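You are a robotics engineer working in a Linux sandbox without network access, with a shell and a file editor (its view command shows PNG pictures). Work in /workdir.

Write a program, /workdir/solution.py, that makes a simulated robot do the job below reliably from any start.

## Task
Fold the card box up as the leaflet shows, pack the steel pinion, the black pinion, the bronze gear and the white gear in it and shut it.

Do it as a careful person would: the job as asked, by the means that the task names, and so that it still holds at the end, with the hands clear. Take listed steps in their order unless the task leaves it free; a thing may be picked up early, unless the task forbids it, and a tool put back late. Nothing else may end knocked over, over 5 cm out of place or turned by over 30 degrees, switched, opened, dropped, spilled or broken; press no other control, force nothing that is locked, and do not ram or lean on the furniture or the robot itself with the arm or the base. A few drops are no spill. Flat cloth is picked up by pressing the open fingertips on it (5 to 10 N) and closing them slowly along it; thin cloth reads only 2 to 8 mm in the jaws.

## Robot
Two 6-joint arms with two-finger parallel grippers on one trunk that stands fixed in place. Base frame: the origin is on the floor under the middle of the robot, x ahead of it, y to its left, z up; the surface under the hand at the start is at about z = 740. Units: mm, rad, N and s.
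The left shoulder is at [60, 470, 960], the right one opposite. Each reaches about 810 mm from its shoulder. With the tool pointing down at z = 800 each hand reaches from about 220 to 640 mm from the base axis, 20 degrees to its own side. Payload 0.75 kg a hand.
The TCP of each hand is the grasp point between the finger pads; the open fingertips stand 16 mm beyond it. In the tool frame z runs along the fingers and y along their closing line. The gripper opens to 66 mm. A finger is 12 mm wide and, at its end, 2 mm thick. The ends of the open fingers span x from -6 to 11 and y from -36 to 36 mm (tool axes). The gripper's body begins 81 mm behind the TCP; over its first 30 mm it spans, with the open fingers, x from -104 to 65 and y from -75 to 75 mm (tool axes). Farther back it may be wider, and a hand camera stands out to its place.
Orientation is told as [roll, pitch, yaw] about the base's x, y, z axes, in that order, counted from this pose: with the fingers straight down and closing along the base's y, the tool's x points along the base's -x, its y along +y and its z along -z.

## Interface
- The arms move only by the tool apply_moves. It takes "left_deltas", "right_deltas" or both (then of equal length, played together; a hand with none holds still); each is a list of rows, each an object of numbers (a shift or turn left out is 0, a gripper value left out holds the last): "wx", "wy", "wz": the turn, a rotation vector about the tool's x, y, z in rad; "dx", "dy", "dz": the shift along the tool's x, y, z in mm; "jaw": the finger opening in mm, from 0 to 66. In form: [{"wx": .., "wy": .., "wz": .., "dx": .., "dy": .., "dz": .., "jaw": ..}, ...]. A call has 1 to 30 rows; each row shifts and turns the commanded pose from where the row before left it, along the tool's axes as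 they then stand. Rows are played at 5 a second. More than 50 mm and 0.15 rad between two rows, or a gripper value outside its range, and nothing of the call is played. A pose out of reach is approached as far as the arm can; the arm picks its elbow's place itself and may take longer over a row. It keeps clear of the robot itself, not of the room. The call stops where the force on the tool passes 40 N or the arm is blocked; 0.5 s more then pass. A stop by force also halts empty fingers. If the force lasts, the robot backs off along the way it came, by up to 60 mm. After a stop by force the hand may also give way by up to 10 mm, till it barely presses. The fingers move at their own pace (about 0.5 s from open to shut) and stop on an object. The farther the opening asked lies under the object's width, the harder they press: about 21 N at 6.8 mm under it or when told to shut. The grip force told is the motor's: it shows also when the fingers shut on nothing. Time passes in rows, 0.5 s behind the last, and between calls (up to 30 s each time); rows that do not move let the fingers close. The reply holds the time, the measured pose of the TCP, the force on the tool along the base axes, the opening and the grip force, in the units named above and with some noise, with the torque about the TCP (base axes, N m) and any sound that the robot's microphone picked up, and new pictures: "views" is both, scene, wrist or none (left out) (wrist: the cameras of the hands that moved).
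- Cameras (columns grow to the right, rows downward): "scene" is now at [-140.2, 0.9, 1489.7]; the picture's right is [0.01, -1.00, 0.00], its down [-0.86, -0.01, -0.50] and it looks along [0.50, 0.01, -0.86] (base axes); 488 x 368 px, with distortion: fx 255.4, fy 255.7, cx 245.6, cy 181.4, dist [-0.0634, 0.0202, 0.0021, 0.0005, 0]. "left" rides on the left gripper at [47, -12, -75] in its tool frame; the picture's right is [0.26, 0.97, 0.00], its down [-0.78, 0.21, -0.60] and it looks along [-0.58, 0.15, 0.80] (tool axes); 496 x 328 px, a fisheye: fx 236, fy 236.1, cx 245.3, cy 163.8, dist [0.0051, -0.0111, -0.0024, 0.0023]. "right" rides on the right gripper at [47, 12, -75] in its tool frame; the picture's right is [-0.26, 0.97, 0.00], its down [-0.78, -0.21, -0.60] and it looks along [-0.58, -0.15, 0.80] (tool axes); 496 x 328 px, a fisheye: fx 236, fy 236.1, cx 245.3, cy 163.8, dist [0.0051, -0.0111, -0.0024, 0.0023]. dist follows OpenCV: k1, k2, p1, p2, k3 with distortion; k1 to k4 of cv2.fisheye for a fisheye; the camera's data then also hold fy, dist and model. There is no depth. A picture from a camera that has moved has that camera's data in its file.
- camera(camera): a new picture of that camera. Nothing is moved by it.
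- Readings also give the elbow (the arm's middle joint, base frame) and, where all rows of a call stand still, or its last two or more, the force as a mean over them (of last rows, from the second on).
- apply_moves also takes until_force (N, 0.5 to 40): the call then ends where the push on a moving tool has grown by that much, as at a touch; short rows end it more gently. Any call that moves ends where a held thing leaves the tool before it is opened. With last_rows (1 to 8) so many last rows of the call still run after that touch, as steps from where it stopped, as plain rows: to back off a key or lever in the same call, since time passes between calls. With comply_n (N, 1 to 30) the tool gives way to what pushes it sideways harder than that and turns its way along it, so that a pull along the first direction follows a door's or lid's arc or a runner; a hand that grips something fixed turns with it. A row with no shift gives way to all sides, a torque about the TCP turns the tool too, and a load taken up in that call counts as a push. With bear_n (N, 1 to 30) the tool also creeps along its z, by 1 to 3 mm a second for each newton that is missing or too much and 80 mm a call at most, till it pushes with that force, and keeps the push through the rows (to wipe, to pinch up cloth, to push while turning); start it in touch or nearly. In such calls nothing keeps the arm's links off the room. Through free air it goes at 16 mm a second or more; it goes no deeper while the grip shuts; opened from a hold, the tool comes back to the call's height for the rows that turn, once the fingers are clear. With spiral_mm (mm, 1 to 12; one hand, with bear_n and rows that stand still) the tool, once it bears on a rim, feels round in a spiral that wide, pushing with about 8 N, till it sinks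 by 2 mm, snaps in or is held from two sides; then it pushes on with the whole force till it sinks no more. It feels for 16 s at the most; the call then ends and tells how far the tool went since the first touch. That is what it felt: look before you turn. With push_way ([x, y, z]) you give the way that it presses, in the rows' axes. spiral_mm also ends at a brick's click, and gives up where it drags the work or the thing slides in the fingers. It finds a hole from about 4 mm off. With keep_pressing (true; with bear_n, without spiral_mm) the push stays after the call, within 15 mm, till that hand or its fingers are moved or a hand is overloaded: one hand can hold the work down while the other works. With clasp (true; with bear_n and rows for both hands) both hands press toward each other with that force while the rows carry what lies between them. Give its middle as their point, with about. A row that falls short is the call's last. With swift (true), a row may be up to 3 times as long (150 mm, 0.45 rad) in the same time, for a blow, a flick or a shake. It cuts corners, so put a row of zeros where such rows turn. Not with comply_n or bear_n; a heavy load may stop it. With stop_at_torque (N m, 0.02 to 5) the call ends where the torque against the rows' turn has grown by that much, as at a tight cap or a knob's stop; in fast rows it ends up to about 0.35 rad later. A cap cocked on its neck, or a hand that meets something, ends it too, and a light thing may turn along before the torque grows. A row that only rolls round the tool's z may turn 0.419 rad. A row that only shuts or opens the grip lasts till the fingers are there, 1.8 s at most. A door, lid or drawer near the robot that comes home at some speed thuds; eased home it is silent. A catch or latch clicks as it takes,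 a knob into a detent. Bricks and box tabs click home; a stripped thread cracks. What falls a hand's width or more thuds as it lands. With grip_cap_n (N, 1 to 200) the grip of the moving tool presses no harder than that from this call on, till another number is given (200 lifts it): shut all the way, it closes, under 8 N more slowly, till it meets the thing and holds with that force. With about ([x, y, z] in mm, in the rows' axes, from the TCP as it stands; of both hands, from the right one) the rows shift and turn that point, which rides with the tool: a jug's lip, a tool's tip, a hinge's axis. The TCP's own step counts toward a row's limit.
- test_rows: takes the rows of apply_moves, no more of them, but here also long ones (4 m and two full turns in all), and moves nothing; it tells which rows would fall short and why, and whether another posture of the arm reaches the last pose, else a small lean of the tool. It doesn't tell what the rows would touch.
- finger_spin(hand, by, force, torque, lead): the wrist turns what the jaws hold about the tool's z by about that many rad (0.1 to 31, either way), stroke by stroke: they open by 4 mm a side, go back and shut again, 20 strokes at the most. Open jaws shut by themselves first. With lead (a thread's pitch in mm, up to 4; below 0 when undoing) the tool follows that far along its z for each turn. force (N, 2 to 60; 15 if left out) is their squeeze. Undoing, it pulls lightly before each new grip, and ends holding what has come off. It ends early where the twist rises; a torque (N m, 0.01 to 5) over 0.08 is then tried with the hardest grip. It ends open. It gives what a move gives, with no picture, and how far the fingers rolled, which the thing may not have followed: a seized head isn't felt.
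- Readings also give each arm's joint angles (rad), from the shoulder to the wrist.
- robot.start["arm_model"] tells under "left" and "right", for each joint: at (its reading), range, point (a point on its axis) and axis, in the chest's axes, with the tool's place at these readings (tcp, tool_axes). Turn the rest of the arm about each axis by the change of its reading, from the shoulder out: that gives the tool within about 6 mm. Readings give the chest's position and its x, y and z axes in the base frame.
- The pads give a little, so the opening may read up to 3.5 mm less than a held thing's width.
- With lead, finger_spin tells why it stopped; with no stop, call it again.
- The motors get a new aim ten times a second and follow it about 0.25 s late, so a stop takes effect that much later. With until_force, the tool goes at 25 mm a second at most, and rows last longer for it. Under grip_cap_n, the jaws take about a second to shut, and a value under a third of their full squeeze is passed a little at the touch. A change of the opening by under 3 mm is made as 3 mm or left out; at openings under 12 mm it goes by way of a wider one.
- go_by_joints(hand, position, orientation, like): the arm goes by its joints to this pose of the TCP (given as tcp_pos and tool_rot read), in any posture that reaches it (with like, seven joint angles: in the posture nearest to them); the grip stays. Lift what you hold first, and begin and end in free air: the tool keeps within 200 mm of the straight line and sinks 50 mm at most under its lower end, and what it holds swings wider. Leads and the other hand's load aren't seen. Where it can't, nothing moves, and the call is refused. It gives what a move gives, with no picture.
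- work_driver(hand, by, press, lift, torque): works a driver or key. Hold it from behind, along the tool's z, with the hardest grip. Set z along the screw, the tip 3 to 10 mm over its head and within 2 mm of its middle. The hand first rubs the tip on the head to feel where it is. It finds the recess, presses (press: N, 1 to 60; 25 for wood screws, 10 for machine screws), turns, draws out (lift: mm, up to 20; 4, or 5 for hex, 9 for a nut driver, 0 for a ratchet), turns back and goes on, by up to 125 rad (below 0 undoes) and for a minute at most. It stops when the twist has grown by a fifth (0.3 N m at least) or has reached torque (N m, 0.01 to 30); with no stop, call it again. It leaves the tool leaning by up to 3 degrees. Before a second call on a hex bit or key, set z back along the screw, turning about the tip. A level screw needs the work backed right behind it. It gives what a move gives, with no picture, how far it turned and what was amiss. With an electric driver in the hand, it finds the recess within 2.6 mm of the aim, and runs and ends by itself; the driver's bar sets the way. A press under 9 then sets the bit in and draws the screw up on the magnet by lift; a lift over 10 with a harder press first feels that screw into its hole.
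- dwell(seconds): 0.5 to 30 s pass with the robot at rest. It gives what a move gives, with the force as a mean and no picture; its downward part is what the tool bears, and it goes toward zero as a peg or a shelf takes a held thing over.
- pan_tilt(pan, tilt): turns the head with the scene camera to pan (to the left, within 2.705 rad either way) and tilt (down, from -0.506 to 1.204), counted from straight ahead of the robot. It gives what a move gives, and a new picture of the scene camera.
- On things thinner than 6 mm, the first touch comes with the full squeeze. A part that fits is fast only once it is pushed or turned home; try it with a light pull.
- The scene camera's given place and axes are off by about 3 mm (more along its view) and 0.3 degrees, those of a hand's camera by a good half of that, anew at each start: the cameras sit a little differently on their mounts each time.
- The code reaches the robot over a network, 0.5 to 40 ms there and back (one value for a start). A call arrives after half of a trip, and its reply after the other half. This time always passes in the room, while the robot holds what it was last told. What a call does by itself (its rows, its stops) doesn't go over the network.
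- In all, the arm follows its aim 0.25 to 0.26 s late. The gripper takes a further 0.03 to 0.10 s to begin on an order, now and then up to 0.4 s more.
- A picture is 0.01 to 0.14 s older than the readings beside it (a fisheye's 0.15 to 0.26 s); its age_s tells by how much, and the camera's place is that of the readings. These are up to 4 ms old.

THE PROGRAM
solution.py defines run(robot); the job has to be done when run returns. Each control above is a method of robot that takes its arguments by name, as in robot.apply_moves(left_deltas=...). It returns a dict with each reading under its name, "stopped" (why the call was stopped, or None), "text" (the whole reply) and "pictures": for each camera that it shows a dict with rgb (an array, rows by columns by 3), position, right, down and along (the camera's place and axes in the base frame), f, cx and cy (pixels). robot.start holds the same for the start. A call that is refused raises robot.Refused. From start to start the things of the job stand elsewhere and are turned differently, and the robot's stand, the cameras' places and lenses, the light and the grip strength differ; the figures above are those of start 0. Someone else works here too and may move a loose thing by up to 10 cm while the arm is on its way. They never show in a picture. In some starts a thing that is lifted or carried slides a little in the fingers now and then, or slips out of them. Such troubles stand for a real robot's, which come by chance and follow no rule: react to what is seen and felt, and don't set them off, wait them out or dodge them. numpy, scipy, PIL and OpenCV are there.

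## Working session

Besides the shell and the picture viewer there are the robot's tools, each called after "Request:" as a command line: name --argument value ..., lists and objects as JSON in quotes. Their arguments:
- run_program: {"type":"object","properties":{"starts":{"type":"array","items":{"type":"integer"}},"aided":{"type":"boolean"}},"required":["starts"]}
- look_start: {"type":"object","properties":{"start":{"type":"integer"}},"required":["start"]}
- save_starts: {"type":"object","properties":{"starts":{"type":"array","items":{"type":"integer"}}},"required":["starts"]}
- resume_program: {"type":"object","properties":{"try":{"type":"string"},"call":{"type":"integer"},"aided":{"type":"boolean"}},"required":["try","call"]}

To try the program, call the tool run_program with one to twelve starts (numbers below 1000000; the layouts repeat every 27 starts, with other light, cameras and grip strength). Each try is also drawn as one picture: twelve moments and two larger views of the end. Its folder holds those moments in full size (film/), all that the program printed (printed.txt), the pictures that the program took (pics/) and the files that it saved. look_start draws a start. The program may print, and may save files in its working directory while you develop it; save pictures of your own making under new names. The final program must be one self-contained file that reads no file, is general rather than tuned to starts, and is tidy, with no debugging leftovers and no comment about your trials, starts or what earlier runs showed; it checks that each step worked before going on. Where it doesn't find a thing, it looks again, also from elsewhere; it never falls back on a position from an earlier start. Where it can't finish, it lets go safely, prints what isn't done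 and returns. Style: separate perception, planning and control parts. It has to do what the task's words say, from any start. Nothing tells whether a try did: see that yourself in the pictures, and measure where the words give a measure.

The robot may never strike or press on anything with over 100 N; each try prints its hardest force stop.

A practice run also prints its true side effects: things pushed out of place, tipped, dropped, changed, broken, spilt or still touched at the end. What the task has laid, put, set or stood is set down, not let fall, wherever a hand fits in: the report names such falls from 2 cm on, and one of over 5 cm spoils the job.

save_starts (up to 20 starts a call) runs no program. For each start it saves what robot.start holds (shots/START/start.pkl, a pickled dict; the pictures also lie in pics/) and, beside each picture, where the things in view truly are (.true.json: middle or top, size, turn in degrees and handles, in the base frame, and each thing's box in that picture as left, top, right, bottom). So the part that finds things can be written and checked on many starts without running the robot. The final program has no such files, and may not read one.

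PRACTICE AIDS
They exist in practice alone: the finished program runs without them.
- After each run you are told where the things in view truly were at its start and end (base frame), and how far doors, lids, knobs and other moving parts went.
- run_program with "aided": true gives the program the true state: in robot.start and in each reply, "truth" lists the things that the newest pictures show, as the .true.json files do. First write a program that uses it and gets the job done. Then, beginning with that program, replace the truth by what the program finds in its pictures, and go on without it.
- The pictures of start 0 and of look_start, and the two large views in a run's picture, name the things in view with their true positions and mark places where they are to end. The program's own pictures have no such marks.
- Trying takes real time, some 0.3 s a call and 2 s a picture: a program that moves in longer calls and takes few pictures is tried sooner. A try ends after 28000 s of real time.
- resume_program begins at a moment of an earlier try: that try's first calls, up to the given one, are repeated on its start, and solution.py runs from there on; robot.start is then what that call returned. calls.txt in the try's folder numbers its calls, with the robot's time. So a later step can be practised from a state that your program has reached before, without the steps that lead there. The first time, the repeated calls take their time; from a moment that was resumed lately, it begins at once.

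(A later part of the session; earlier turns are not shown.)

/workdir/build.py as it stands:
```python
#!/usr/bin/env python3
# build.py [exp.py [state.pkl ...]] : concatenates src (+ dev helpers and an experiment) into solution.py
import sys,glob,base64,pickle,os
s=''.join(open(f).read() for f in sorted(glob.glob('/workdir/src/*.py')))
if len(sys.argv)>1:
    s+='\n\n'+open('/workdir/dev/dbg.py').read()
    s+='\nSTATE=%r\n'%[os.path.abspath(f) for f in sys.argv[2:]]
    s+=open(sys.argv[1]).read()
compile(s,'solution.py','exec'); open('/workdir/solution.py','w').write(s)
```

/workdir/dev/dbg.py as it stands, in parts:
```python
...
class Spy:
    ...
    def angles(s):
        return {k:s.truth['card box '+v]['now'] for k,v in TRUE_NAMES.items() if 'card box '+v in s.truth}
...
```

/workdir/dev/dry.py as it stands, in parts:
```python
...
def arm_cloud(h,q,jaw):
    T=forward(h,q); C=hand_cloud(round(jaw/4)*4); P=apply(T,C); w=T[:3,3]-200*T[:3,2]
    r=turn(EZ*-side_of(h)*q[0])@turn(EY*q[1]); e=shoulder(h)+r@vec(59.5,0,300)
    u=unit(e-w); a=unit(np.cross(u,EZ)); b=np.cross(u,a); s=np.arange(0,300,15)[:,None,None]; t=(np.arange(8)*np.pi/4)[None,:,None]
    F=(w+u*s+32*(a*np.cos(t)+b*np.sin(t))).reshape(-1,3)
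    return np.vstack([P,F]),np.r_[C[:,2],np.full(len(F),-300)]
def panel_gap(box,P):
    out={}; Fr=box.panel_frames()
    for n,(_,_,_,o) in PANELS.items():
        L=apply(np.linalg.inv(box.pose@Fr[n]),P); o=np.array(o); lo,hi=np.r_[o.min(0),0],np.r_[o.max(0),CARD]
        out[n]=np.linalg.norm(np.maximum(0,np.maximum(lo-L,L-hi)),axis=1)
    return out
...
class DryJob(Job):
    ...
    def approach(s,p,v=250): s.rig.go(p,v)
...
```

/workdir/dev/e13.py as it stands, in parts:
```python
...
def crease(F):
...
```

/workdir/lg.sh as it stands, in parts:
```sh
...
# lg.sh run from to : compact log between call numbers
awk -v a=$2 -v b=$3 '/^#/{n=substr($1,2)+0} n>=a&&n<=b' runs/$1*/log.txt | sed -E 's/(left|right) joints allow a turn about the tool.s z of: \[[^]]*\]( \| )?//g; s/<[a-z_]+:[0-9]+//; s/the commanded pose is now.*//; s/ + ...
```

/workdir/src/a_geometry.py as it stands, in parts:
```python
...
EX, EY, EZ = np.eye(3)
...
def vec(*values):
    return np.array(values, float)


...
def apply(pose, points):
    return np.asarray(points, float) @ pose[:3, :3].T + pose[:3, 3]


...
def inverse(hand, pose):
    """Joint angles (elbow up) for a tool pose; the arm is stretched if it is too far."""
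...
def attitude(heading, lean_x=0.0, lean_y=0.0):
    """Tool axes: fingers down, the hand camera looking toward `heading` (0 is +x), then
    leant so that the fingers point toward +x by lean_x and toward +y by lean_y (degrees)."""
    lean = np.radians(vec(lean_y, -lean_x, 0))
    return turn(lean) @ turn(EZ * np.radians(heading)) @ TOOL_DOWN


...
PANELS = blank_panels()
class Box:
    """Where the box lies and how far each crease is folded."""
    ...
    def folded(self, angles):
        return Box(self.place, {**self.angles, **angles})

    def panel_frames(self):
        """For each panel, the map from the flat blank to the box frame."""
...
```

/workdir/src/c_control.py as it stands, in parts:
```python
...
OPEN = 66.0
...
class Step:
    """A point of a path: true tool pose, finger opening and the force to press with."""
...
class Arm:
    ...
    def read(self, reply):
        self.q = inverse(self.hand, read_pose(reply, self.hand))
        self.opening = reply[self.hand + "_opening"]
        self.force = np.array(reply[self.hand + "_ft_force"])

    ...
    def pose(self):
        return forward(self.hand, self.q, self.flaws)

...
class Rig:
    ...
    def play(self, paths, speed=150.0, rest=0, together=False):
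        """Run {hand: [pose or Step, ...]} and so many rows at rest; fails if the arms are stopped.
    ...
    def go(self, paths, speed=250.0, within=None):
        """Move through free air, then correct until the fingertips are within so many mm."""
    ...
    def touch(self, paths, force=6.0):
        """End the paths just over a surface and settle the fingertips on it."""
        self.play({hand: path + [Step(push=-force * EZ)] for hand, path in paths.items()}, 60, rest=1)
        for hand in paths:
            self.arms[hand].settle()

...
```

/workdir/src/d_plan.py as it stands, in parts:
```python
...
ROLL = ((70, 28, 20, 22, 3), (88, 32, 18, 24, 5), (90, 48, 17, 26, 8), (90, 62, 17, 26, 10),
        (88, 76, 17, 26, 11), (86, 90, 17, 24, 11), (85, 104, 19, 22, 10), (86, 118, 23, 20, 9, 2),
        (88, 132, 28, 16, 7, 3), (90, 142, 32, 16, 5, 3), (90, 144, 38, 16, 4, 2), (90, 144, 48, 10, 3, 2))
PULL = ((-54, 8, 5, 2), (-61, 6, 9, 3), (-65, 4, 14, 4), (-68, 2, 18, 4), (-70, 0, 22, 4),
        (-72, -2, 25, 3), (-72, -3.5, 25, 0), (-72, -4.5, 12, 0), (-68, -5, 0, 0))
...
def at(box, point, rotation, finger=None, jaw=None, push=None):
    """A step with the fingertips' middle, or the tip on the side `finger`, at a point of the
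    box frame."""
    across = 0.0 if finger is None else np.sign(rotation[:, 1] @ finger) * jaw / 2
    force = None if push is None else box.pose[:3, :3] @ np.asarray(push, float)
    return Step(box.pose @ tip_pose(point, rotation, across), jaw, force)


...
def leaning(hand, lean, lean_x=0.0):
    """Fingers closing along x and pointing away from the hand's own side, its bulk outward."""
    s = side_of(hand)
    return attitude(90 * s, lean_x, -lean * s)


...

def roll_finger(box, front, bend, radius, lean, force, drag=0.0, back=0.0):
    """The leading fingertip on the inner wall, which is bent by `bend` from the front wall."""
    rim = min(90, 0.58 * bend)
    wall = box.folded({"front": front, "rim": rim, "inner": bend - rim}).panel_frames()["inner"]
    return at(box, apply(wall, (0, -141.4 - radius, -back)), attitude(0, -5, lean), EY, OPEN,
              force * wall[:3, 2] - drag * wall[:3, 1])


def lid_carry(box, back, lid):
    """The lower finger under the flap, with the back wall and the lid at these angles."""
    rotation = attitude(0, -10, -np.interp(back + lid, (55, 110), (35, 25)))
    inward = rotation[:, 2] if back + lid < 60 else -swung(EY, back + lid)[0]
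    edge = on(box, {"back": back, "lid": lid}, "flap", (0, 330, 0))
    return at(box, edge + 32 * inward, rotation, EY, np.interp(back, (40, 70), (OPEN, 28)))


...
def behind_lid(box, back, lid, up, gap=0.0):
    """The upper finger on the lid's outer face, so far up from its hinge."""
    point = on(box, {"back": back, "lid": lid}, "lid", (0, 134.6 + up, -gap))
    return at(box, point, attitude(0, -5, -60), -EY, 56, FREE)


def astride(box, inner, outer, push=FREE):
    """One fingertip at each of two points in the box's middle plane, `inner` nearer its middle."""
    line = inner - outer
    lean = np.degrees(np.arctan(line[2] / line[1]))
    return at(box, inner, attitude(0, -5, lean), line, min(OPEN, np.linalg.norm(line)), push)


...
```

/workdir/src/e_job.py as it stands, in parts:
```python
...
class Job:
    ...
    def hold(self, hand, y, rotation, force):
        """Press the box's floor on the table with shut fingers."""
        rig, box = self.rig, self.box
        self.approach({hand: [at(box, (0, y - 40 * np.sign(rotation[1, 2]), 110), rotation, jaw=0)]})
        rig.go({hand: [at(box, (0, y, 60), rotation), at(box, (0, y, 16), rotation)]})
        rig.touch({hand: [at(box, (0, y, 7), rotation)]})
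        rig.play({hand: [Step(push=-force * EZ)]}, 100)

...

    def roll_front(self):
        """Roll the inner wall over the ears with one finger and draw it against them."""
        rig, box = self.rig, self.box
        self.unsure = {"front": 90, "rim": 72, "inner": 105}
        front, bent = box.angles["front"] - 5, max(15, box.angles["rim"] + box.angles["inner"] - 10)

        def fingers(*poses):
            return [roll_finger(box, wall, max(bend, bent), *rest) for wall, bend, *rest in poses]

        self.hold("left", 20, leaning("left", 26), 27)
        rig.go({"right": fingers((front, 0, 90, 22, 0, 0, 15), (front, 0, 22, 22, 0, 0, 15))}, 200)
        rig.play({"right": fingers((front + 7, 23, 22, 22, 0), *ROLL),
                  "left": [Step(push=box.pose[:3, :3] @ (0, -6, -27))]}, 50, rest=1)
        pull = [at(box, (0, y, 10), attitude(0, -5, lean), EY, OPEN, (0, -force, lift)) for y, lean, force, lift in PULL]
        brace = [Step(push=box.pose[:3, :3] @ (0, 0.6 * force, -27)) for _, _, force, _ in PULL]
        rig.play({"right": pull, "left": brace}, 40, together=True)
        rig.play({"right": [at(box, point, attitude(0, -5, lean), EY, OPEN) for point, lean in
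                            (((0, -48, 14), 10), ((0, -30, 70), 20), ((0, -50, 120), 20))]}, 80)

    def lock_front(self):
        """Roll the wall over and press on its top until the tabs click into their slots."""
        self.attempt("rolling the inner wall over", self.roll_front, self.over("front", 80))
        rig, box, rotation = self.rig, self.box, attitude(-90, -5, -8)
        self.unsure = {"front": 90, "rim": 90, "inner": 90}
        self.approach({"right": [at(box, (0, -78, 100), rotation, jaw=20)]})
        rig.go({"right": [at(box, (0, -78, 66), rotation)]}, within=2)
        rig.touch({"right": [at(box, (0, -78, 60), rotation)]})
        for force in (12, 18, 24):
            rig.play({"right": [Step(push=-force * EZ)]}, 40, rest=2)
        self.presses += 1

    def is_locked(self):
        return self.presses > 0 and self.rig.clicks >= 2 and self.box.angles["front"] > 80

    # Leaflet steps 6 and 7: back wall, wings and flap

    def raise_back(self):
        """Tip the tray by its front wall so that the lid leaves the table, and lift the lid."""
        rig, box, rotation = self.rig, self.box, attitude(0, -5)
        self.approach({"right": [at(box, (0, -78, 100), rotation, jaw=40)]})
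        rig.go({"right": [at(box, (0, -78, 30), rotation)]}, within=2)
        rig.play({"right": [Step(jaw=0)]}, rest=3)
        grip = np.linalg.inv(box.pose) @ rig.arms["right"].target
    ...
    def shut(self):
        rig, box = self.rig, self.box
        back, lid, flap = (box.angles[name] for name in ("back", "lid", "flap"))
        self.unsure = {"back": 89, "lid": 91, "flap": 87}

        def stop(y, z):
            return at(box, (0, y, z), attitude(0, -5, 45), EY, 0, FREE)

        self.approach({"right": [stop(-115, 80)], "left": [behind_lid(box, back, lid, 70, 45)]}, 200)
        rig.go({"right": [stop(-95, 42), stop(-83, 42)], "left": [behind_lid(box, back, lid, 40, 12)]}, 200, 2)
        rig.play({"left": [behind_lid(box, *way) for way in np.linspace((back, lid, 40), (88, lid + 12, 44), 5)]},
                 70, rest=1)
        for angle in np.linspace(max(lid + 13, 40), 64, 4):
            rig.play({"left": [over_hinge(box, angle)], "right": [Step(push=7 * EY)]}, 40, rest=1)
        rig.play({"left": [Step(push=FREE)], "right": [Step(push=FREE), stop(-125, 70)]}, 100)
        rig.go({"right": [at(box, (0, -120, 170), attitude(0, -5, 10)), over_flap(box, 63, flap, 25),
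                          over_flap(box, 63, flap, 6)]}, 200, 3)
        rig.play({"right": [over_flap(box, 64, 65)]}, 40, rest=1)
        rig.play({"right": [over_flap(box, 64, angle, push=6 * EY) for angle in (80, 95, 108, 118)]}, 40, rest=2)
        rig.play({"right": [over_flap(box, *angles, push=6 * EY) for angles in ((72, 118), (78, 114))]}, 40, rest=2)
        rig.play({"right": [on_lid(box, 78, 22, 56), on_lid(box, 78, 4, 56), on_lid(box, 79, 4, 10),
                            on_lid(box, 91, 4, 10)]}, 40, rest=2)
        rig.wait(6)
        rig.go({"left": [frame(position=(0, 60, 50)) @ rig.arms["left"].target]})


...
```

```bash
cd /workdir && awk '/== .* raising the front wall/{f=1} f' runs/063_start8/log.txt | sed -E 's/<[a-z_]+:[0-9]+//' | cut -c1-190 | sed -n 36,140p
```

```text
#363 raise_front:1456  R(-6,-186,15) e(-1,0,-1) F(1,2,4) j40  
#364 raise_front:1457  R(-5,-142,46) e(0,-2,-5) F(-1,-3,-8) j40 Fr=15 Rim=8 In=25 
#365 raise_front:1458  R(-3,-39,93) e(2,-3,-0) F(-11,-14,3) j40 Fr=91 Rim=15 In=32 nS=84 fF=90 nF=91 
#366 raise_front:1459  L(-2,17,6) e(0,0,0) F(2,-3,21) j0 R(-3,-39,93) e(2,-3,0) F(-5,-8,-1) j40  
#367 raise_front:1459 dwell L(-2,17,6) e(0,0,0) F(2,-3,23) j0 R(-2,-38,93) e(2,-2,0) F(8,3,1) j40  
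#368 raise_front:1460  R(-5,-107,132) e(0,1,-2) F(0,0,-6) j40 Fr=50 Rim=1 In=16 fF=86 nF=87 
#369 let_go:1173  R(-6,-107,132) e(-1,1,-2) F(1,-1,-6) j40  
#370 let_go:1175  R(-68,-550,170) e(0,0,0) F(9,-2,-0) j66  
#371 let_go:1173  L(-1,16,7) e(1,0,2) F(0,-1,-6) j0  
#372 let_go:1175  L(-83,488,172) e(-2,-1,2) F(10,1,1) j66  
#373 look:1122 pic scene  
   LOOK (376,29,-1.3) err(1.0,-0.8,-0.6) Fr=50 Rim=7[+5?] In=11[-6] fS=87 fB=88 fF=84 nS=90[+6?] nB=87 nF=87 
== 373 t688 locking the front wall
== 373 t688 rolling the inner wall over
#374 approach:1139  L(1,60,108) e(0,1,-2) F(-8,8,2) j0  
#375 approach:1140 pic scene  
#376 hold:1161  L(-1,20,15) e(-2,1,-1) F(0,-1,3) j0  
#377 hold:1162  L(-2,22,6) e(-3,1,-1) F(-1,2,11) j0  
#378 hold:1163  L(-2,22,6) e(0,0,-0) F(8,-6,24) j0  
#379 roll_front:1472  R(-3,-179,43) e(-1,-1,-0) F(-7,-4,3) j66  
#380 roll_front:1473  L(-3,22,6) e(0,0,-0) F(7,1,26) j0 R(-2,-77,11) e(-1,0,-1) F(-8,-8,5) j66 Fr=90 Rim=98 In=43 fS=90 nS=90 fF=90 nF=91 
#381 roll_front:1477  L(-3,23,6) e(0,0,-0) F(3,-3,26) j0 R(-1,-100,12) e(-1,0,-1) F(-10,-12,2) j66 Rim=69 In=109 
#382 roll_front:1478  R(-2,-79,105) e(-1,1,-3) F(9,10,-4) j66  
#383 let_go:1173  R(-2,-80,105) e(-2,0,-4) F(9,9,-4) j66  
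#384 let_go:1175  R(-69,-548,168) e(-1,1,-2) F(7,-1,-3) j66  
#385 let_go:1173  L(-2,22,6) e(0,0,0) F(-2,2,-5) j0 Fr=58 Rim=52 In=65 fF=88 nF=88 
#386 let_go:1175  L(-83,489,171) e(-1,-3,1) F(10,2,1) j66  
#387 look:1122 pic scene  
#388 inspect:1112  R(-124,-50,128) e(-1,1,-1) F(-2,-12,-0) j66 Fr=52 
#389 inspect:1112 pic right  
#390 inspect:1113  R(-69,-546,167) e(0,2,-3) F(-8,2,-2) j66  
   LOOK (377,28,-1.2) err(0.7,-0.1,-0.5) Fr=52 Rim=53 In=64 fS=91 fB=88 fF=84[-3?] nS=90 nB=87 nF=87 
== 390 t733 rolling the inner wall over
#391 approach:1139  L(0,58,107) e(-1,-1,-3) F(-8,7,2) j0  
#392 approach:1140 pic scene  
#393 hold:1161  L(-2,20,13) e(-4,0,-3) F(-1,1,3) j0  
#394 hold:1162  L(-4,21,6) e(-4,0,-1) F(-4,6,14) j0 box(376,26,-1,0) 
#395 hold:1163  L(-3,21,6) e(0,0,-0) F(10,-6,26) j0  
#396 roll_front:1472  R(-6,-133,57) e(-5,1,-2) F(11,7,-6) j66  
#397 roll_front:1473  L(-4,21,6) e(0,0,-0) F(4,2,24) j0 R(-2,-80,7) e(-1,-3,-5) F(-10,-10,3) j66 Rim=42 nS=92 
#398 roll_front:1477  L(-4,21,6) e(0,1,-0) F(3,0,30) j0 R(-1,-104,12) e(0,-2,-1) F(-10,-14,4) j66 Fr=20 Rim=49 In=62 fS=86 
#399 roll_front:1478  R(-2,-82,106) e(-1,0,-2) F(9,9,-5) j66 Fr=32 In=59 fS=83 
#400 let_go:1173  R(-2,-82,106) e(-2,0,-3) F(10,9,-4) j66  
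#401 let_go:1175  R(-69,-550,170) e(0,-1,0) F(10,-2,-1) j66  
#402 let_go:1173  L(0,18,9) e(4,-2,3) F(-3,3,-3) j0  
#403 let_go:1175  L(-86,489,173) e(-3,-2,3) F(11,2,-0) j66  
#404 look:1122 pic scene  
#405 inspect:1112  R(-124,-51,128) e(-2,-1,-2) F(-2,-11,-0) j66  
#406 inspect:1112 pic right  
#407 inspect:1113  R(-69,-547,168) e(1,2,-2) F(-7,2,-3) j66  
   LOOK (378,27,-1.1) err(0.7,-0.3,-0.4) Fr=31 Rim=46 In=60 fS=87[+4] fB=88 fF=85 nS=90 nB=87 nF=87 
== 407 t779 rolling the inner wall over
#408 approach:1139  L(-2,61,109) e(-3,1,-1) F(-8,8,2) j0  
#409 approach:1140 pic scene  
#410 hold:1161  L(-1,19,14) e(-2,0,-2) F(2,-1,3) j0  
#411 hold:1162  L(-3,21,6) e(-3,0,-1) F(-2,1,12) j0  
#412 hold:1163  L(-2,21,6) e(0,0,-0) F(-1,4,26) j0  
#413 roll_front:1472  R(-4,-160,45) e(-2,2,-1) F(1,1,6) j66  
#414 roll_front:1473  L(-2,21,6) e(0,0,-0) F(1,6,28) j0 R(0,-82,7) e(0,-5,-5) F(-9,-12,3) j66 Fr=42 In=64 fS=90 
#415 roll_front:1477  L(-2,21,6) e(0,1,-0) F(-1,1,24) j0 R(0,-104,12) e(0,-4,-0) F(-12,-14,5) j66 Fr=18 Rim=50 fS=86 fF=71 
#416 roll_front:1478  R(-8,-84,106) e(-3,1,-2) F(8,9,-4) j66 box(378,30,0,0) Fr=28 In=61 fF=86 
#417 let_go:1173  R(-8,-84,107) e(-4,0,-2) F(8,8,-4) j66  
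#418 let_go:1175  R(-84,-551,171) e(0,-1,1) F(10,-1,1) j66  
#419 let_go:1173  L(0,16,10) e(4,-3,4) F(-2,4,-1) j0 box(379,28,0,0) 
#420 let_go:1175  L(-79,489,170) e(-2,-3,0) F(8,1,-0) j66  
#421 look:1122 pic scene  
#422 inspect:1112  R(-122,-46,129) e(0,0,-1) F(-2,-12,-0) j66  
#423 inspect:1112 pic right  
#424 inspect:1113  R(-82,-548,168) e(1,1,-2) F(-7,2,-2) j66  
   LOOK (381,28,0.2) err(0.8,-0.4,-0.1) Fr=27 Rim=54[+3] In=58 fS=88 fB=88 fF=86 nS=90 nB=87 nF=87 
== 424 t824 rolling the inner wall over
end
== 424 t824 end
```

```bash
cd /workdir && for s in 1 5 11 20 3 14 24; do echo "-- $s"; awk '/== .* locking the front wall/{f=1} /raising the back/{f=0} f' runs/063_start$s/log.txt | grep -E "roll_front:147[3-8]|LOOK|lock_front:14[89]|let_go.*(Fr|Rim)" | sed -E 's/<[a-z_]+:[0-9]+//' | cut -c1-200; done; grep -h "LOOK" runs/063_start*/log.txt | grep -E "fS=" | awk '{print}' | grep -v "fF=8\|nF=8" | cut -c1-150
```

```text
-- 1
#379 roll_front:1472  R(-1,-185,38) e(-2,-5,-2) F(-7,-5,4) j66  
#380 roll_front:1473  L(-3,24,7) e(0,0,-0) F(3,1,24) j0 R(0,-80,9) e(-1,-3,-3) F(-8,-10,6) j66 Fr=90 Rim=98 In=49 fS=90 nS=90 fF=90 nF=91 
#381 roll_front:1477  L(-3,26,6) e(-1,1,-0) F(8,-11,23) j0 R(1,-103,10) e(-2,-4,-3) F(-10,-12,3) j66 Rim=80 In=99 heard: click, click
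#382 roll_front:1478  R(1,-82,105) e(-1,-3,-4) F(9,10,-4) j66  
#383 let_go:1173  R(0,-84,106) e(-2,-4,-3) F(9,10,-4) j66  
#384 let_go:1175  R(-74,-554,171) e(-2,-2,1) F(7,-1,-4) j66  
#385 let_go:1173  L(-4,25,8) e(-1,0,1) F(1,-1,-4) j0  
#386 let_go:1175  L(-72,490,170) e(-1,1,0) F(11,0,0) j66  
#387 look:1122 pic scene  
   LOOK (372,32,0.5) err(0.6,0.5,0.5) Fr=89 Rim=71[-9] In=105[+6] fS=91 fB=89 fF=82[-7?] nS=88 nB=88 nF=87 
#391 approach:1139  R(0,-81,98) e(-1,-4,-2) F(-11,-14,-0) j20  
#392 approach:1140 pic scene  
#393 lock_front:1487  R(-1,-81,63) e(-2,-4,-3) F(0,-1,4) j20  
#394 lock_front:1487  R(2,-76,67) e(1,1,1) F(-11,-15,-0) j20  
#395 lock_front:1487  R(1,-78,65) e(0,-1,-1) F(1,1,1) j20  
#396 lock_front:1488  R(1,-79,58) e(-1,-1,-2) F(0,-2,9) j20  
#397 lock_front:1490  R(1,-78,58) e(0,0,-1) F(5,8,16) j20 Rim=87 In=92 
#398 lock_front:1490  R(1,-78,57) e(0,1,-1) F(1,0,18) j20 Rim=92 In=88 
#399 lock_front:1490  R(1,-78,57) e(0,1,-2) F(-4,-6,22) j20 Rim=94 In=85 
   LOOK (372,32,0.5) err(0.6,0.6,0.5) Fr=89 Rim=90[-4] In=90[+5] fS=92 fB=89 fF=83[-7?] nS=88 nB=88 nF=87 
-- 5
#390 roll_front:1472  R(-4,-182,39) e(-2,-3,-3) F(-9,-7,3) j66  
#391 roll_front:1473  L(-7,25,5) e(-1,1,-0) F(4,0,22) j0 R(-3,-79,8) e(-3,-1,-4) F(-10,-10,5) j66 Fr=90 Rim=98 In=48 fS=90 fF=90 nF=90 
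#392 roll_front:1477  L(-7,26,5) e(-1,2,-0) F(-1,-3,25) j0 R(-4,-102,10) e(-4,-1,-3) F(-11,-14,2) j66 Rim=80 In=99 heard: click, click
#393 roll_front:1478  R(-3,-81,104) e(-3,0,-5) F(10,10,-4) j66  
#394 let_go:1173  R(-3,-81,104) e(-3,0,-5) F(10,11,-4) j66  
#395 let_go:1175  R(-81,-557,170) e(-1,1,-0) F(10,-1,-1) j66  
#396 let_go:1173  L(-6,24,7) e(1,0,2) F(-2,2,-4) j0  
#397 let_go:1175  L(-77,484,171) e(-1,1,1) F(10,1,1) j66  
#398 look:1122 pic scene  
   LOOK (378,37,0.1) err(0.6,-0.1,-0.1) Fr=89 Rim=71[-9] In=105[+6] fS=90 fB=89 fF=83[-7?] nS=90 nB=88 nF=87 
#402 approach:1139  R(-2,-80,96) e(-3,-2,-4) F(-12,-16,-2) j20  
#403 approach:1140 pic scene  
#404 lock_front:1487  R(-3,-79,61) e(-3,-1,-5) F(3,5,4) j20  
#405 lock_front:1487  R(0,-79,65) e(-1,-1,-1) F(-10,-12,2) j20  
#406 lock_front:1488  R(0,-79,59) e(0,-1,-1) F(-2,-1,8) j20  
#407 lock_front:1490  R(1,-78,58) e(0,0,-0) F(-10,-14,12) j20 Rim=82 In=97 
#408 lock_front:1490  R(1,-78,57) e(0,1,-2) F(9,13,19) j20 Rim=94 In=85 
#409 lock_front:1490  R(1,-78,57) e(0,0,-2) F(-7,-8,20) j20  
   LOOK (379,37,0.2) err(0.8,-0.3,-0.1) Fr=89 Rim=90[-5] In=90[+6] fS=91 fB=89 fF=82[-8?] nS=90 nB=88 nF=87 
-- 11
#368 roll_front:1472  R(0,-183,40) e(1,-2,-0) F(-9,-7,4) j66  
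#369 roll_front:1473  L(-1,25,5) e(0,0,-0) F(7,-4,24) j0 R(4,-81,12) e(3,-3,0) F(-10,-12,5) j66 Fr=90 Rim=98 In=47 fS=90 nS=90 fF=90 nF=90 
#370 roll_front:1477  L(-1,26,5) e(-1,1,-0) F(2,-4,25) j0 R(4,-103,12) e(2,-3,-1) F(-12,-15,3) j66 Rim=80 In=99 heard: click, click
#371 roll_front:1478  R(4,-81,106) e(2,-1,-3) F(11,12,-4) j66  
#372 let_go:1173  R(3,-83,106) e(1,-3,-3) F(10,10,-4) j66  
#373 let_go:1175  R(-96,-551,173) e(2,0,3) F(9,0,-1) j66  
#374 let_go:1173  L(1,24,7) e(1,0,2) F(4,-4,-5) j0  
#375 let_go:1175  L(-58,490,170) e(0,2,-0) F(10,1,-0) j66  
#376 look:1122 pic scene  
   LOOK (378,34,1.9) err(0.6,-0.6,-0.4) Fr=89 Rim=71[-9] In=105[+6] fS=90 fB=88 fF=83[-7?] nS=89 nB=87 nF=85[-4] 
#380 approach:1139  R(2,-80,98) e(2,-2,-2) F(-13,-18,-1) j20  
#381 approach:1140 pic scene  
#382 lock_front:1487  R(2,-79,64) e(1,-1,-2) F(-4,-6,3) j20  
#383 lock_front:1487  R(0,-78,64) e(0,0,-2) F(15,20,-3) j20  
#384 lock_front:1487  R(0,-78,65) e(-1,0,-1) F(14,21,-3) j20  
#385 lock_front:1488  R(-2,-80,58) e(-2,-1,-2) F(-7,-9,5) j20 Rim=82 In=97 
#386 lock_front:1490  R(-1,-79,57) e(0,0,-1) F(1,2,13) j20 Rim=88 In=91 
#387 lock_front:1490  R(-1,-79,56) e(0,1,-1) F(6,10,18) j20 Rim=93 In=87 
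#388 lock_front:1490  R(-1,-79,56) e(0,1,-2) F(3,4,22) j20 Rim=95 In=84 
   LOOK (379,33,1.9) err(0.7,-0.1,-0.4) Fr=89 Rim=90[-5] In=90[+6] fS=91 fB=88 fF=83[-7?] nS=89 nB=87 nF=84[-6] 
-- 20
#386 roll_front:1472  R(-1,-181,38) e(-1,0,-3) F(-8,-6,4) j66  
#387 roll_front:1473  L(0,21,5) e(0,0,-0) F(6,2,24) j0 R(0,-79,10) e(0,-1,-1) F(-10,-10,6) j66 Fr=90 Rim=98 In=45 fS=90 nS=90 fF=90 nF=90 
#388 roll_front:1477  L(0,22,5) e(0,1,-0) F(6,-3,27) j0 R(0,-102,13) e(-1,-1,0) F(-10,-14,3) j66 Rim=80 In=99 heard: click, click
#389 roll_front:1478  R(-1,-82,105) e(-2,-1,-4) F(10,11,-4) j66  
#390 let_go:1173  R(-2,-83,105) e(-2,-2,-4) F(9,11,-4) j66  
#391 let_go:1175  R(-77,-552,171) e(-1,0,1) F(9,-1,-1) j66  
#392 let_go:1173  L(1,20,6) e(1,-2,2) F(2,0,-4) j0  
#393 let_go:1175  L(-78,486,171) e(-2,-3,1) F(10,0,0) j66  
#394 look:1122 pic scene  
   LOOK (376,31,0.0) err(-0.9,-0.2,-0.0) Fr=89 Rim=72[-9] In=105[+6] fS=91 fB=89[+3] fF=84[-6?] nS=90 nB=87 nF=87 
#398 approach:1139  R(-4,-79,101) e(-3,-1,1) F(-11,-15,-1) j20  
#399 approach:1140 pic scene  
#400 lock_front:1487  R(-5,-79,65) e(-4,-1,-1) F(2,2,4) j20  
#401 lock_front:1487  R(0,-79,66) e(1,0,-0) F(-11,-15,1) j20  
#402 lock_front:1488  R(1,-80,58) e(1,-2,-2) F(-2,-2,8) j19  
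#403 lock_front:1490  R(1,-80,57) e(0,0,-1) F(-12,-13,14) j19 Rim=84 In=95 
#404 lock_front:1490  R(1,-80,56) e(0,0,-2) F(-10,-11,16) j19 Rim=91 In=88 
#405 lock_front:1490  R(1,-80,56) e(0,0,-2) F(1,4,22) j19 Rim=95 In=84 
   LOOK (376,31,0.1) err(-0.7,-0.3,0.0) Fr=89 Rim=90[-5] In=90[+6] fS=92 fB=89 fF=83[-7?] nS=90 nB=87 nF=87 
-- 3
#390 roll_front:1472  R(-1,-181,39) e(0,-3,-2) F(-9,-6,4) j66  
#391 roll_front:1473  L(-3,25,4) e(0,0,-0) F(6,-2,22) j0 R(0,-78,9) e(0,-1,-2) F(-10,-10,4) j66 Fr=90 Rim=98 In=47 fS=90 nS=90 fF=90 nF=91 
#392 roll_front:1477  L(-2,27,4) e(-1,2,-0) F(4,-5,26) j0 R(1,-100,10) e(0,0,-2) F(2,0,2) j66 Rim=80 In=99 heard: click, click
#393 roll_front:1478  R(0,-80,105) e(0,0,-4) F(11,12,-2) j66  
#394 let_go:1173  R(0,-80,105) e(0,0,-4) F(10,10,-3) j66  
#395 let_go:1175  R(-89,-553,172) e(-1,1,2) F(6,0,-2) j66  
#396 let_go:1173  L(-2,26,5) e(1,1,1) F(0,-2,-5) j0  
#397 let_go:1175  L(-69,485,172) e(-3,-1,2) F(8,1,2) j66  
#398 look:1122 pic scene  
   LOOK (377,36,1.3) err(-0.1,0.7,0.1) Fr=89 Rim=73[-7] In=105[+6] fS=91 fB=89[+3] fF=84[-6?] nS=90 nB=87 nF=87 
#402 approach:1139  R(-1,-79,97) e(-1,-2,-3) F(-11,-16,-0) j20  
#403 approach:1140 pic scene  
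#404 lock_front:1487  R(-1,-79,62) e(-1,-1,-4) F(2,2,4) j20  
#405 lock_front:1487  R(-1,-78,62) e(-1,-1,-4) F(-1,-2,-7) j20  
#406 lock_front:1487  R(2,-77,68) e(2,0,2) F(-2,-2,-6) j20  
#407 lock_front:1487  R(0,-78,65) e(0,0,-1) F(14,19,-3) j20  
#408 lock_front:1488  R(-1,-78,59) e(-1,-1,-1) F(0,1,8) j20  
#409 lock_front:1490  R(-1,-77,58) e(0,1,-1) F(0,3,13) j20 Rim=86 In=94 
#410 lock_front:1490  R(-1,-77,58) e(0,1,-1) F(0,1,15) j20 Rim=88 In=92 
#411 lock_front:1490  R(-1,-77,57) e(0,1,-2) F(-8,-11,18) j20 Rim=94 In=85 
   LOOK (377,36,1.3) err(0.1,0.6,0.1) Fr=89 Rim=90[-4] In=90[+5] fS=92 fB=88[+3] fF=84[-6?] nS=90 nB=87 nF=87 
-- 14
#383 roll_front:1472  R(-6,-179,38) e(-4,0,-2) F(-7,-6,4) j66  
#384 roll_front:1473  L(-5,23,6) e(0,0,0) F(4,2,25) j0 R(-1,-76,8) e(1,0,-4) F(-9,-10,5) j66 Fr=90 Rim=98 In=46 nS=90 fF=90 nF=90 
#385 roll_front:1477  L(-5,23,6) e(0,1,0) F(2,-5,26) j0 R(-1,-99,10) e(0,0,-3) F(-11,-14,3) j66 Rim=80 In=99 heard: click, click
#386 roll_front:1478  R(-3,-79,102) e(-1,0,-7) F(10,12,-5) j66  
#387 let_go:1173  R(-3,-80,102) e(-1,0,-6) F(9,10,-4) j66  
#388 let_go:1175  R(-95,-552,168) e(-1,3,-2) F(7,0,-4) j66  
#389 let_go:1173  L(-5,23,6) e(0,1,1) F(2,-3,-5) j0  
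#390 let_go:1175  L(-70,486,169) e(0,1,-1) F(10,1,0) j66  
#391 look:1122 pic scene  
   LOOK (383,37,1.4) err(-0.7,0.1,-0.2) Fr=89 Rim=71[-9] In=105[+6] fS=91 fB=89 fF=83[-6?] nS=90 nB=87 nF=87 
#395 approach:1139  R(0,-77,96) e(0,1,-4) F(-12,-16,-1) j20  
#396 approach:1140 pic scene  
#397 lock_front:1487  R(0,-75,65) e(0,2,-1) F(1,2,4) j20  
#398 lock_front:1487  R(-1,-78,60) e(-1,-1,-6) F(9,13,-3) j20  
#399 lock_front:1487  R(0,-78,65) e(0,-1,-1) F(-1,-1,-7) j20  
#400 lock_front:1488  R(-1,-78,60) e(-1,-1,-0) F(-1,-1,9) j20  
#401 lock_front:1490  R(-1,-78,60) e(0,0,-0) F(-2,-2,12) j20 Rim=86 In=94 
#402 lock_front:1490  R(-1,-78,59) e(0,0,-1) F(-4,-6,16) j20 Rim=89 In=91 
#403 lock_front:1490  R(-1,-78,58) e(0,0,-2) F(-2,-3,20) j20 Rim=95 In=84 
   LOOK (383,36,1.4) err(-0.9,-0.1,0.8) Fr=89 Rim=90[-5] In=90[+6] fS=92 fB=89 fF=82[-7?] nS=90 nB=87 nF=87 
-- 24
#380 roll_front:1472  R(-4,-180,43) e(-3,-4,1) F(-7,-6,3) j66  
#381 roll_front:1473  L(-5,26,5) e(0,0,-0) F(0,8,27) j0 R(-3,-77,10) e(-2,-2,-1) F(-7,-9,4) j66 Fr=90 Rim=98 In=44 fS=90 nS=90 fF=91 nF=90 
#382 roll_front:1477  L(-6,27,5) e(0,0,-0) F(1,-4,24) j0 R(-2,-99,12) e(-2,-2,-1) F(-9,-12,2) j66 Rim=81 In=98 heard: click, click
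#383 roll_front:1478  R(-2,-77,106) e(0,0,-3) F(9,10,-3) j66  
#384 let_go:1173  R(-2,-77,106) e(0,-1,-2) F(9,10,-4) j66  
#385 let_go:1175  R(-71,-546,172) e(0,1,2) F(8,-1,-1) j66  
#386 let_go:1173  L(-2,26,8) e(4,-1,3) F(-4,3,-2) j0  
#387 let_go:1175  L(-80,494,170) e(1,0,0) F(10,1,2) j66  
#388 look:1122 pic scene  
   LOOK (379,28,-0.5) err(0.7,1.5,-0.2) Fr=88 Rim=71[-9] In=105[+6] fS=91 fB=89[+3] fF=84[-5?] nS=91 nB=87 nF=87 
#392 approach:1139  R(0,-77,100) e(-1,-1,-0) F(-10,-14,-0) j20  
#393 approach:1140 pic scene  
#394 lock_front:1487  R(-1,-77,64) e(-2,0,-2) F(2,3,4) j20  
#395 lock_front:1487  R(2,-77,65) e(1,-1,-1) F(1,3,-4) j20  
#396 lock_front:1488  R(1,-78,58) e(0,-1,-2) F(-4,-4,8) j20  
#397 lock_front:1490  R(2,-78,57) e(0,-1,-1) F(-3,-3,12) j20 Rim=90 In=90 
#398 lock_front:1490  R(2,-78,56) e(0,-1,-1) F(5,9,17) j20 Rim=92 In=88 
#399 lock_front:1490  R(2,-78,56) e(0,-1,-2) F(9,14,23) j20 Rim=95 In=84 
   LOOK (379,26,-0.5) err(0.9,1.1,-0.2) Fr=88 Rim=90[-5] In=90[+6] fS=91 fB=90[+4] fF=83[-7?] nS=91 nB=87 nF=87 
   LOOK (358,-70,-0.9) err(1.3,0.9,0.0) fS=94 fB=-41 fF=-40 nS=90 nB=-28 nF=-27 
   LOOK (375,-46,-0.1) err(0.9,0.5,-0.2) fS=94 fB=-41 fF=-40 nS=90 nB=-28 nF=-27 
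   LOOK (366,-67,0.2) err(0.1,0.2,-0.2) fS=92 fB=-31 fF=-29 nS=90 nB=-30 nF=-29 
   LOOK (376,-48,0.4) err(1.1,0.2,0.1) fS=92 fB=-31 fF=-29 nS=90 nB=-31 nF=-29 
   LOOK (362,-71,-1.3) err(-0.7,0.7,0.1) fS=94 fB=-40 fF=-38 nS=93 nB=-38 nF=-37 
   LOOK (375,-47,-0.0) err(-0.3,0.1,0.3) fS=94 fB=-39 fF=-38 nS=93 nB=-38 nF=-37 
   LOOK (361,-70,-0.8) err(-0.7,0.2,0.2) fS=89 fB=-22 fF=-20 nS=91 nB=-31 nF=-30 
   LOOK (375,-46,0.1) err(0.4,0.2,0.0) fS=89 fB=-21 fF=-20 nS=91 nB=-31 nF=-30 
   LOOK (359,-67,-2.8) err(0.3,0.4,0.5) fS=88 fB=-20 fF=-18 nS=91 nB=-33 nF=-32 
   LOOK (376,-46,-0.3) err(0.7,1.2,0.1) fS=88 fB=-19 fF=-18 nS=91 nB=-33 nF=-32 
   LOOK (358,-77,-0.9) err(-1.0,0.5,-0.1) fS=93 fB=-37 fF=-35 nS=93 nB=-41 nF=-39 
   LOOK (375,-47,0.4) err(0.1,0.7,0.2) fS=93 fB=-37 fF=-35 nS=93 nB=-41 nF=-40 
   LOOK (362,-69,-1.0) err(-0.5,-0.2,-0.2) fS=89 fB=-23 fF=-21 nS=90 nB=-28 nF=-28 
   LOOK (374,-48,-0.4) err(-0.3,-0.0,-0.7) fS=89 fB=-23 fF=-22 nS=90 nB=-28 nF=-28 
   LOOK (363,-72,-0.9) err(0.2,-0.3,-0.2) fS=90 fB=-27 fF=-25 nS=92 nB=-36 nF=-36 
   LOOK (376,-48,-0.3) err(0.6,-1.3,-0.6) fS=90 fB=-27 fF=-26 nS=92 nB=-37 nF=-35 
```

```bash
cd /workdir && python3 - <<'E'
import re
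p='src/e_job.py'; s=open(p).read()
old=s[s.index('        self.approach({"right": [stop(-115, 80)]'):s.index('        for angle in np.linspace(max(lid + 13, 40), 64, 4):')]
new='''        self.approach({"right": [stop(-115, 80)], "left": [behind_lid(box, back, lid, 200, 35)]}, 200)
        rig.go({"right": [stop(-95, 42), stop(-83, 42)], "left": [behind_lid(box, back, lid, 125, 25)]}, 200, 2)
        rise = np.linspace((back, lid, 125), (88, lid + 12, 44), 8)
        rig.play({"left": [behind_lid(box, *way) for way in rise]}, 70, rest=1)
'''
s=s.replace(old,new); open(p,'w').write(s)
E
cat > tmp/c1.py <<'E'
import sys; sys.argv=['x']
exec(open('/workdir/dev/dry.py').read().split("if __name__")[0])
B=Box((360,14,0),{**{n:90 for n in PANELS if 'side' in n or 'ear' in n or n in('front','rim','inner')},'flap':62,'near wing':85,'far wing':85})
for b0,l0 in ((31,-1),(36,7)):
  for b,l,s,g in [(b0,l0,200,35),(b0,l0,125,25)]+[(*w,0) for w in np.linspace((b0,l0,125),(88,l0+12,44),8)]:
    bb=B.folded({'back':b,'lid':l}); st=behind_lid(B,b,l,s,g); q=inverse('left',st.pose); P,z=arm_cloud('left',q,st.jaw); G=panel_gap(bb,P)
    print('%.0f %.0f %.0f'%(b,l,s),'table %.0f'%(P[:,2].min()-740),'finger %.0f body %.0f'%(min(v[(z<-15)&(z>-75)].min() for v in G.values()),min(v[z<=-75].min() for v in G.values())),q.round(2))
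E
python3 tmp/c1.py
```

```text
31 -1 200 table 47 finger 77 body 117 [-0.2  0.5  2.2  1.1  1.2 -1. ]
31 -1 125 table 18 finger 11 body 43 [ 0.   0.6  2.2  1.3  1.1 -1.1]
31 -1 125 table 40 finger 0 body 38 [ 0.1  0.5  2.2  1.3  1.1 -1. ]
39 1 113 table 56 finger 0 body 35 [ 0.1  0.5  2.2  1.4  1.1 -1. ]
47 2 102 table 67 finger 0 body 35 [ 0.2  0.5  2.2  1.4  1.1 -0.9]
55 4 90 table 72 finger 3 body 33 [ 0.3  0.5  2.2  1.5  1.  -0.9]
64 6 79 table 72 finger 8 body 31 [ 0.4  0.5  2.1  1.5  1.  -0.8]
72 8 67 table 67 finger 14 body 37 [ 0.4  0.5  2.1  1.6  1.  -0.8]
80 9 56 table 59 finger 19 body 52 [ 0.5  0.5  2.1  1.6  0.9 -0.8]
88 11 44 table 48 finger 23 body 66 [ 0.5  0.6  2.   1.6  0.9 -0.9]
36 7 200 table 92 finger 83 body 131 [-0.1  0.4  2.2  1.1  1.2 -0.9]
36 7 125 table 48 finger 19 body 60 [ 0.1  0.5  2.2  1.3  1.1 -1. ]
36 7 125 table 66 finger 0 body 49 [ 0.1  0.4  2.2  1.3  1.1 -0.9]
43 9 113 table 76 finger 0 body 48 [ 0.2  0.4  2.2  1.4  1.1 -0.9]
51 10 102 table 81 finger 4 body 44 [ 0.3  0.4  2.2  1.4  1.  -0.8]
58 12 90 table 81 finger 9 body 40 [ 0.3  0.4  2.1  1.5  1.  -0.8]
66 14 79 table 77 finger 14 body 41 [ 0.4  0.5  2.1  1.5  1.  -0.8]
73 16 67 table 69 finger 18 body 51 [ 0.5  0.5  2.1  1.6  0.9 -0.8]
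81 17 56 table 59 finger 23 body 64 [ 0.5  0.5  2.   1.6  0.9 -0.8]
88 19 44 table 47 finger 26 body 76 [ 0.5  0.6  2.   1.6  0.9 -0.9]
```

```bash
cd /workdir && python3 - <<'E'
p='src/e_job.py'; s=open(p).read()
s=s.replace("behind_lid(box, back, lid, 125, 25)","behind_lid(box, back, lid, 135, 20)").replace("(back, lid, 125), (88","(back, lid, 135), (88")
a=s.index('    def roll_front(self):'); b=s.index('    # Leaflet steps 6 and 7')
s=s[:a]+'''    def roll_front(self):
        """Roll the inner wall over the ears with one finger and draw it against them."""
        rig, box = self.rig, self.box
        front, bent = box.angles["front"], box.angles["rim"] + box.angles["inner"]

        def finger(y, z, lean, side=EY, push=None):
            return at(box, (0, y, z), attitude(0, -5, lean), side, OPEN, push)

        self.hold("left", 20, leaning("left", 26), 27)
        if bent < 60:
            rig.go({"right": [roll_finger(box, front - 5, 15, radius, 22, 0, back=15) for radius in (90, 22)]}, 200)
            way = [roll_finger(box, front + 2, max(23, bent), 22, 22, 0)]
        else:
            rig.go({"right": [finger(-175, 90, 45, -EY), finger(-175, 22, 45, -EY)]}, 200)
            way = [finger(-120, 22, 45, -EY), finger(-84, 30, 45, -EY), over_rim(box, bent + 3)]
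        way += [roll_finger(box, *step) for step in ROLL if step[1] > bent]
        rig.play({"right": way, "left": [Step(push=box.pose[:3, :3] @ (0, -6, -27))]}, 50, rest=1)
        pull = [finger(y, 10, lean, push=(0, -force, lift)) for y, lean, force, lift in PULL]
        brace = [Step(push=box.pose[:3, :3] @ (0, 0.6 * force, -27)) for _, _, force, _ in PULL]
        rig.play({"right": pull, "left": brace}, 40, together=True)
        rig.play({"right": [finger(-48, 14, 10), finger(-30, 70, 20), finger(-50, 120, 20)]}, 120)

    def lock_front(self):
        """Roll the wall over and at once press on its top, so that the tabs click into their slots."""
        rig, box, rotation = self.rig, self.box, attitude(-90, -5, -3)
        self.unsure = {"front": 90, "rim": 90, "inner": 90}
        if box.angles["front"] < 80:
            self.roll_front()
        else:
            self.approach({"right": [at(box, (0, -78, 100), rotation, jaw=20)]})
        rig.go({"right": [at(box, (0, -78, z), rotation, jaw=20) for z in (90, 66)]}, within=2)
        rig.touch({"right": [at(box, (0, -78, 60), rotation)]})
        for force in (12, 18, 24):
            rig.play({"right": [Step(push=-force * EZ)]}, 40, rest=2)
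        self.presses += 1

    def is_locked(self):
        """The wall stands, and its tabs were heard or it has stood three presses."""
        return self.box.angles["front"] > 80 and self.presses >= (1 if self.rig.clicks >= 2 else 3)

'''+s[b:]
open(p,'w').write(s)
p='src/d_plan.py'; s=open(p).read()
a=s.index('def roll_finger'); b=s.index('def lid_carry')
s=s[:a]+'''def rolled(box, front, bend):
    """The inner wall's frame when it is bent by `bend` from the front wall."""
    rim = min(90, 0.58 * bend)
    return box.folded({"front": front, "rim": rim, "inner": bend - rim}).panel_frames()["inner"]


def roll_finger(box, front, bend, radius, lean, force, drag=0.0, back=0.0):
    """The leading fingertip on the inner wall, so far from its crease."""
    wall = rolled(box, front, bend)
    return at(box, apply(wall, (0, -141.4 - radius, -back)), attitude(0, -5, lean), EY, OPEN,
              force * wall[:3, 2] - drag * wall[:3, 1])


def over_rim(box, bend):
    """One finger keeps the front wall upright while the other rests on the inner wall."""
    return astride(box, apply(rolled(box, 90, bend), (0, -163.4, 0)), vec(0, -84, 30))


'''+s[b:]
open(p,'w').write(s)
E
python3 dev/dry.py locking | grep -A22 locking; python3 dev/dry.py shutting | grep -A22 shutting
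```

```text
locking the front wall t 523 calls 207
   hold:1171<roll_front:1480  | lB:fB=7 lB:nB=7
   hold:1172<roll_front:1480  | lt:floor=2 lB:fB=0 lB:nB=0
   hold:1173<roll_front:1480  | lt:floor=2 lB:fB=0 lB:nB=0
   roll_front:1482<lock_front:1499  | rt:In=2 rB:In=0
   roll_front:1488<lock_front:1499  | rt:In=0 rB:In=0 lt:floor=2 lB:fB=0 lB:nB=0 rt:Rim=0 rt:Fr=0 rB:Rim=0 rB:Fr=3
   roll_front:1491<lock_front:1499 hands 22 | rt:Fr=0 rB:Fr=3 rt:Rim=0 rB:Rim=0 rB:In=0 lt:floor=2 lB:fB=0 lB:nB=0 rt:In=2
   roll_front:1492<lock_front:1499 hands 24 | rB:Rim=0 rt:In=1 rB:In=0 rt:Rim=0 rt:Fr=0 rB:Fr=2
   let_go:1183  | rt:Rim=3
   let_go:1183  | lt:floor=2 lB:fB=0 lB:nB=0
raising the back wall t 579 calls 226
folding the near wing t 622 calls 241
folding the far wing t 673 calls 258
folding the flap t 716 calls 273
packing t 759 calls 288
packing t 782 calls 299
packing t 805 calls 310
packing t 829 calls 321
shutting the lid t 852 calls 332
t 912 calls 353
shutting the lid t 852 calls 332
   shut:1575<close:1057  | rt:Fr=0 rt:Rim=4
   shut:1577<close:1057  | lt:Lid=0 lt:Fl=0 lB:Fl=0 lB:Lid=0 lB:fW=0
   shut:1579<close:1057  | lt:Lid=0 lB:Lid=0 lB:Fl=0 lB:fW=0 rt:Fr=0 rt:Rim=4 lB:Bk=9
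   shut:1579<close:1057  | lB:Bk=10 lB:Lid=0 lB:Fl=0 lB:fW=0 rt:Fr=0 rt:Rim=4
   shut:1579<close:1057  | lB:Lid=0 lB:Fl=0 lB:fW=0 rt:Fr=0 rt:Rim=4
   shut:1579<close:1057  | lB:Lid=0 lB:Fl=0 lB:fW=0 rt:Fr=0 rt:Rim=4
   shut:1580<close:1057  | lB:Lid=0 lB:Fl=0 lB:fW=0 rt:Fr=0 rt:Rim=4
   shut:1586<close:1057  | rt:Rim=1 rt:In=2 rt:Fr=3
   shut:1589<close:1057  | lB:Lid=0 lB:Fl=0 lB:fW=0
   let_go:1183<close:1057  | rt:Lid=0
t 912 calls 353
```

```bash
cd /workdir && python3 - <<'E'
p='src/e_job.py'; s=open(p).read()
s=s.replace('''            self.roll_front()
        else:''','''            self.presses = rig.clicks = 0
            self.roll_front()
        else:''')
open(p,'w').write(s)
E
for s in 1 5 11 20 3 14 24; do grep -m1 "== .* shutting" runs/063_start$s/log.txt; done
ST=$(for s in 1 5 11 20 3 14 24; do n=$(grep -m1 "== .* shutting" runs/063_start$s/log.txt | cut -d' ' -f2); echo runs/063_start$s/state_$n.pkl; done); echo $ST runs/063_start8/state_390.pkl > tmp/states; printf 'MOST=1\n' > dev/once.py; ./build.py dev/once.py $(cat tmp/states)
```

```text
== 549 t1073 shutting the lid
== 568 t1084 shutting the lid
== 544 t1053 shutting the lid
== 574 t1086 shutting the lid
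== 571 t1108 shutting the lid
== 568 t1076 shutting the lid
== 557 t1079 shutting the lid
```

Request:
resume_program --try "063_start1" --call 549 --aided true

```text
start 1: the program ran to its end; ended at 1139 s after 31 calls; force stops 0; side effects: none; picture: runs/064_start1/film.png
truly, at the start (base frame, mm): card box middle [321.0, 70.0, 741.0], turned 18.0 degrees; steel pinion middle [481.0, 185.0, 749.0], turned -8.0 degrees; card box inside top [321.0, 72.0, 743.0], turned 18.0 degrees; black pinion middle [557.0, 154.0, 749.0], turned 122.0 degrees; bronze gear middle [533.0, 44.0, 749.0], turned -7.0 degrees; white gear middle [500.0, -116.0, 749.0], turned 119.0 degrees; card box right lid wing middle [349.0, 304.0, 741.0], turned to 0.0 degrees (shut 90.0, open 0.0); card box wall top middle [363.0, -62.0, 741.0], turned to -0.0 degrees (shut 90.0, open 0.0); card box front wall middle [354.0, -33.0, 741.0], turned to -0.0 degrees (shut 90.0, open 0.0); card box right back ear middle [392.0, 205.0, 741.0], turned to 0.0 degrees (shut 90.0, open 0.0); card box inner wall middle [372.0, -90.0, 741.0], turned to -0.0 degrees (shut 90.0, open 0.0); card box left front ear middle [251.0, -65.0, 741.0], turned to -0.0 degrees (shut 90.0, open 0.0); card box right front ear middle [457.0, 0.0, 741.0], turned to -0.0 degrees (shut 90.0, open 0.0); card box left side middle [218.0, 37.0, 741.0], turned to -0.0 degrees (shut 90.0, open 0.0); card box right side middle [424.0, 103.0, 741.0], turned to -0.0 degrees (shut 90.0, open 0.0); card box lid middle [257.0, 271.0, 741.0], turned to 0.0 degrees (shut 90.0, open 0.0)
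truly, at the end (base frame, mm): card box middle [355.0, 4.0, 741.0], turned 1.0 degrees; steel pinion middle [384.0, 40.0, 752.0], turned -9.0 degrees; card box inside top [355.0, 6.0, 743.0], turned 1.0 degrees; black pinion middle [323.0, 36.0, 752.0], turned 133.0 degrees; bronze gear middle [321.0, -19.0, 752.0], turned -2.0 degrees; white gear middle [388.0, -21.0, 752.0], turned 121.0 degrees
truly, parts that move: card box right lid wing turns from 90 (shut) to 0 (open) degrees: 0 at the start, 0 to 148.8 on the way, 88.1 at the end; card box wall top turns from 90 (shut) to 0 (open) degrees: -0 at the start, -0.4 to 97.8 on the way, 92.4 at the end; card box front wall turns from 90 (shut) to 0 (open) degrees: -0 at the start, -0.1 to 90.6 on the way, 89.5 at the end; card box right back ear turns from 90 (shut) to 0 (open) degrees: 0 at the start, -71.7 to 146 on the way, 89.6 at the end; card box inner wall turns from 90 (shut) to 0 (open) degrees: -0 at the start, -0 to 98.7 on the way, 86.8 at the end; card box left front ear turns from 90 (shut) to 0 (open) degrees: -0 at the start, -52.2 to 147.3 on the way, 89.6 at the end; card box right front ear turns from 90 (shut) to 0 (open) degrees: -0 at the start, -71.8 to 145.8 on the way, 89.6 at the end; card box left side turns from 90 (shut) to 0 (open) degrees: -0 at the start, -0 to 153.1 on the way, 90.1 at the end
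DONE
calls 580 pics 4 t 1139 real 106 {}
```

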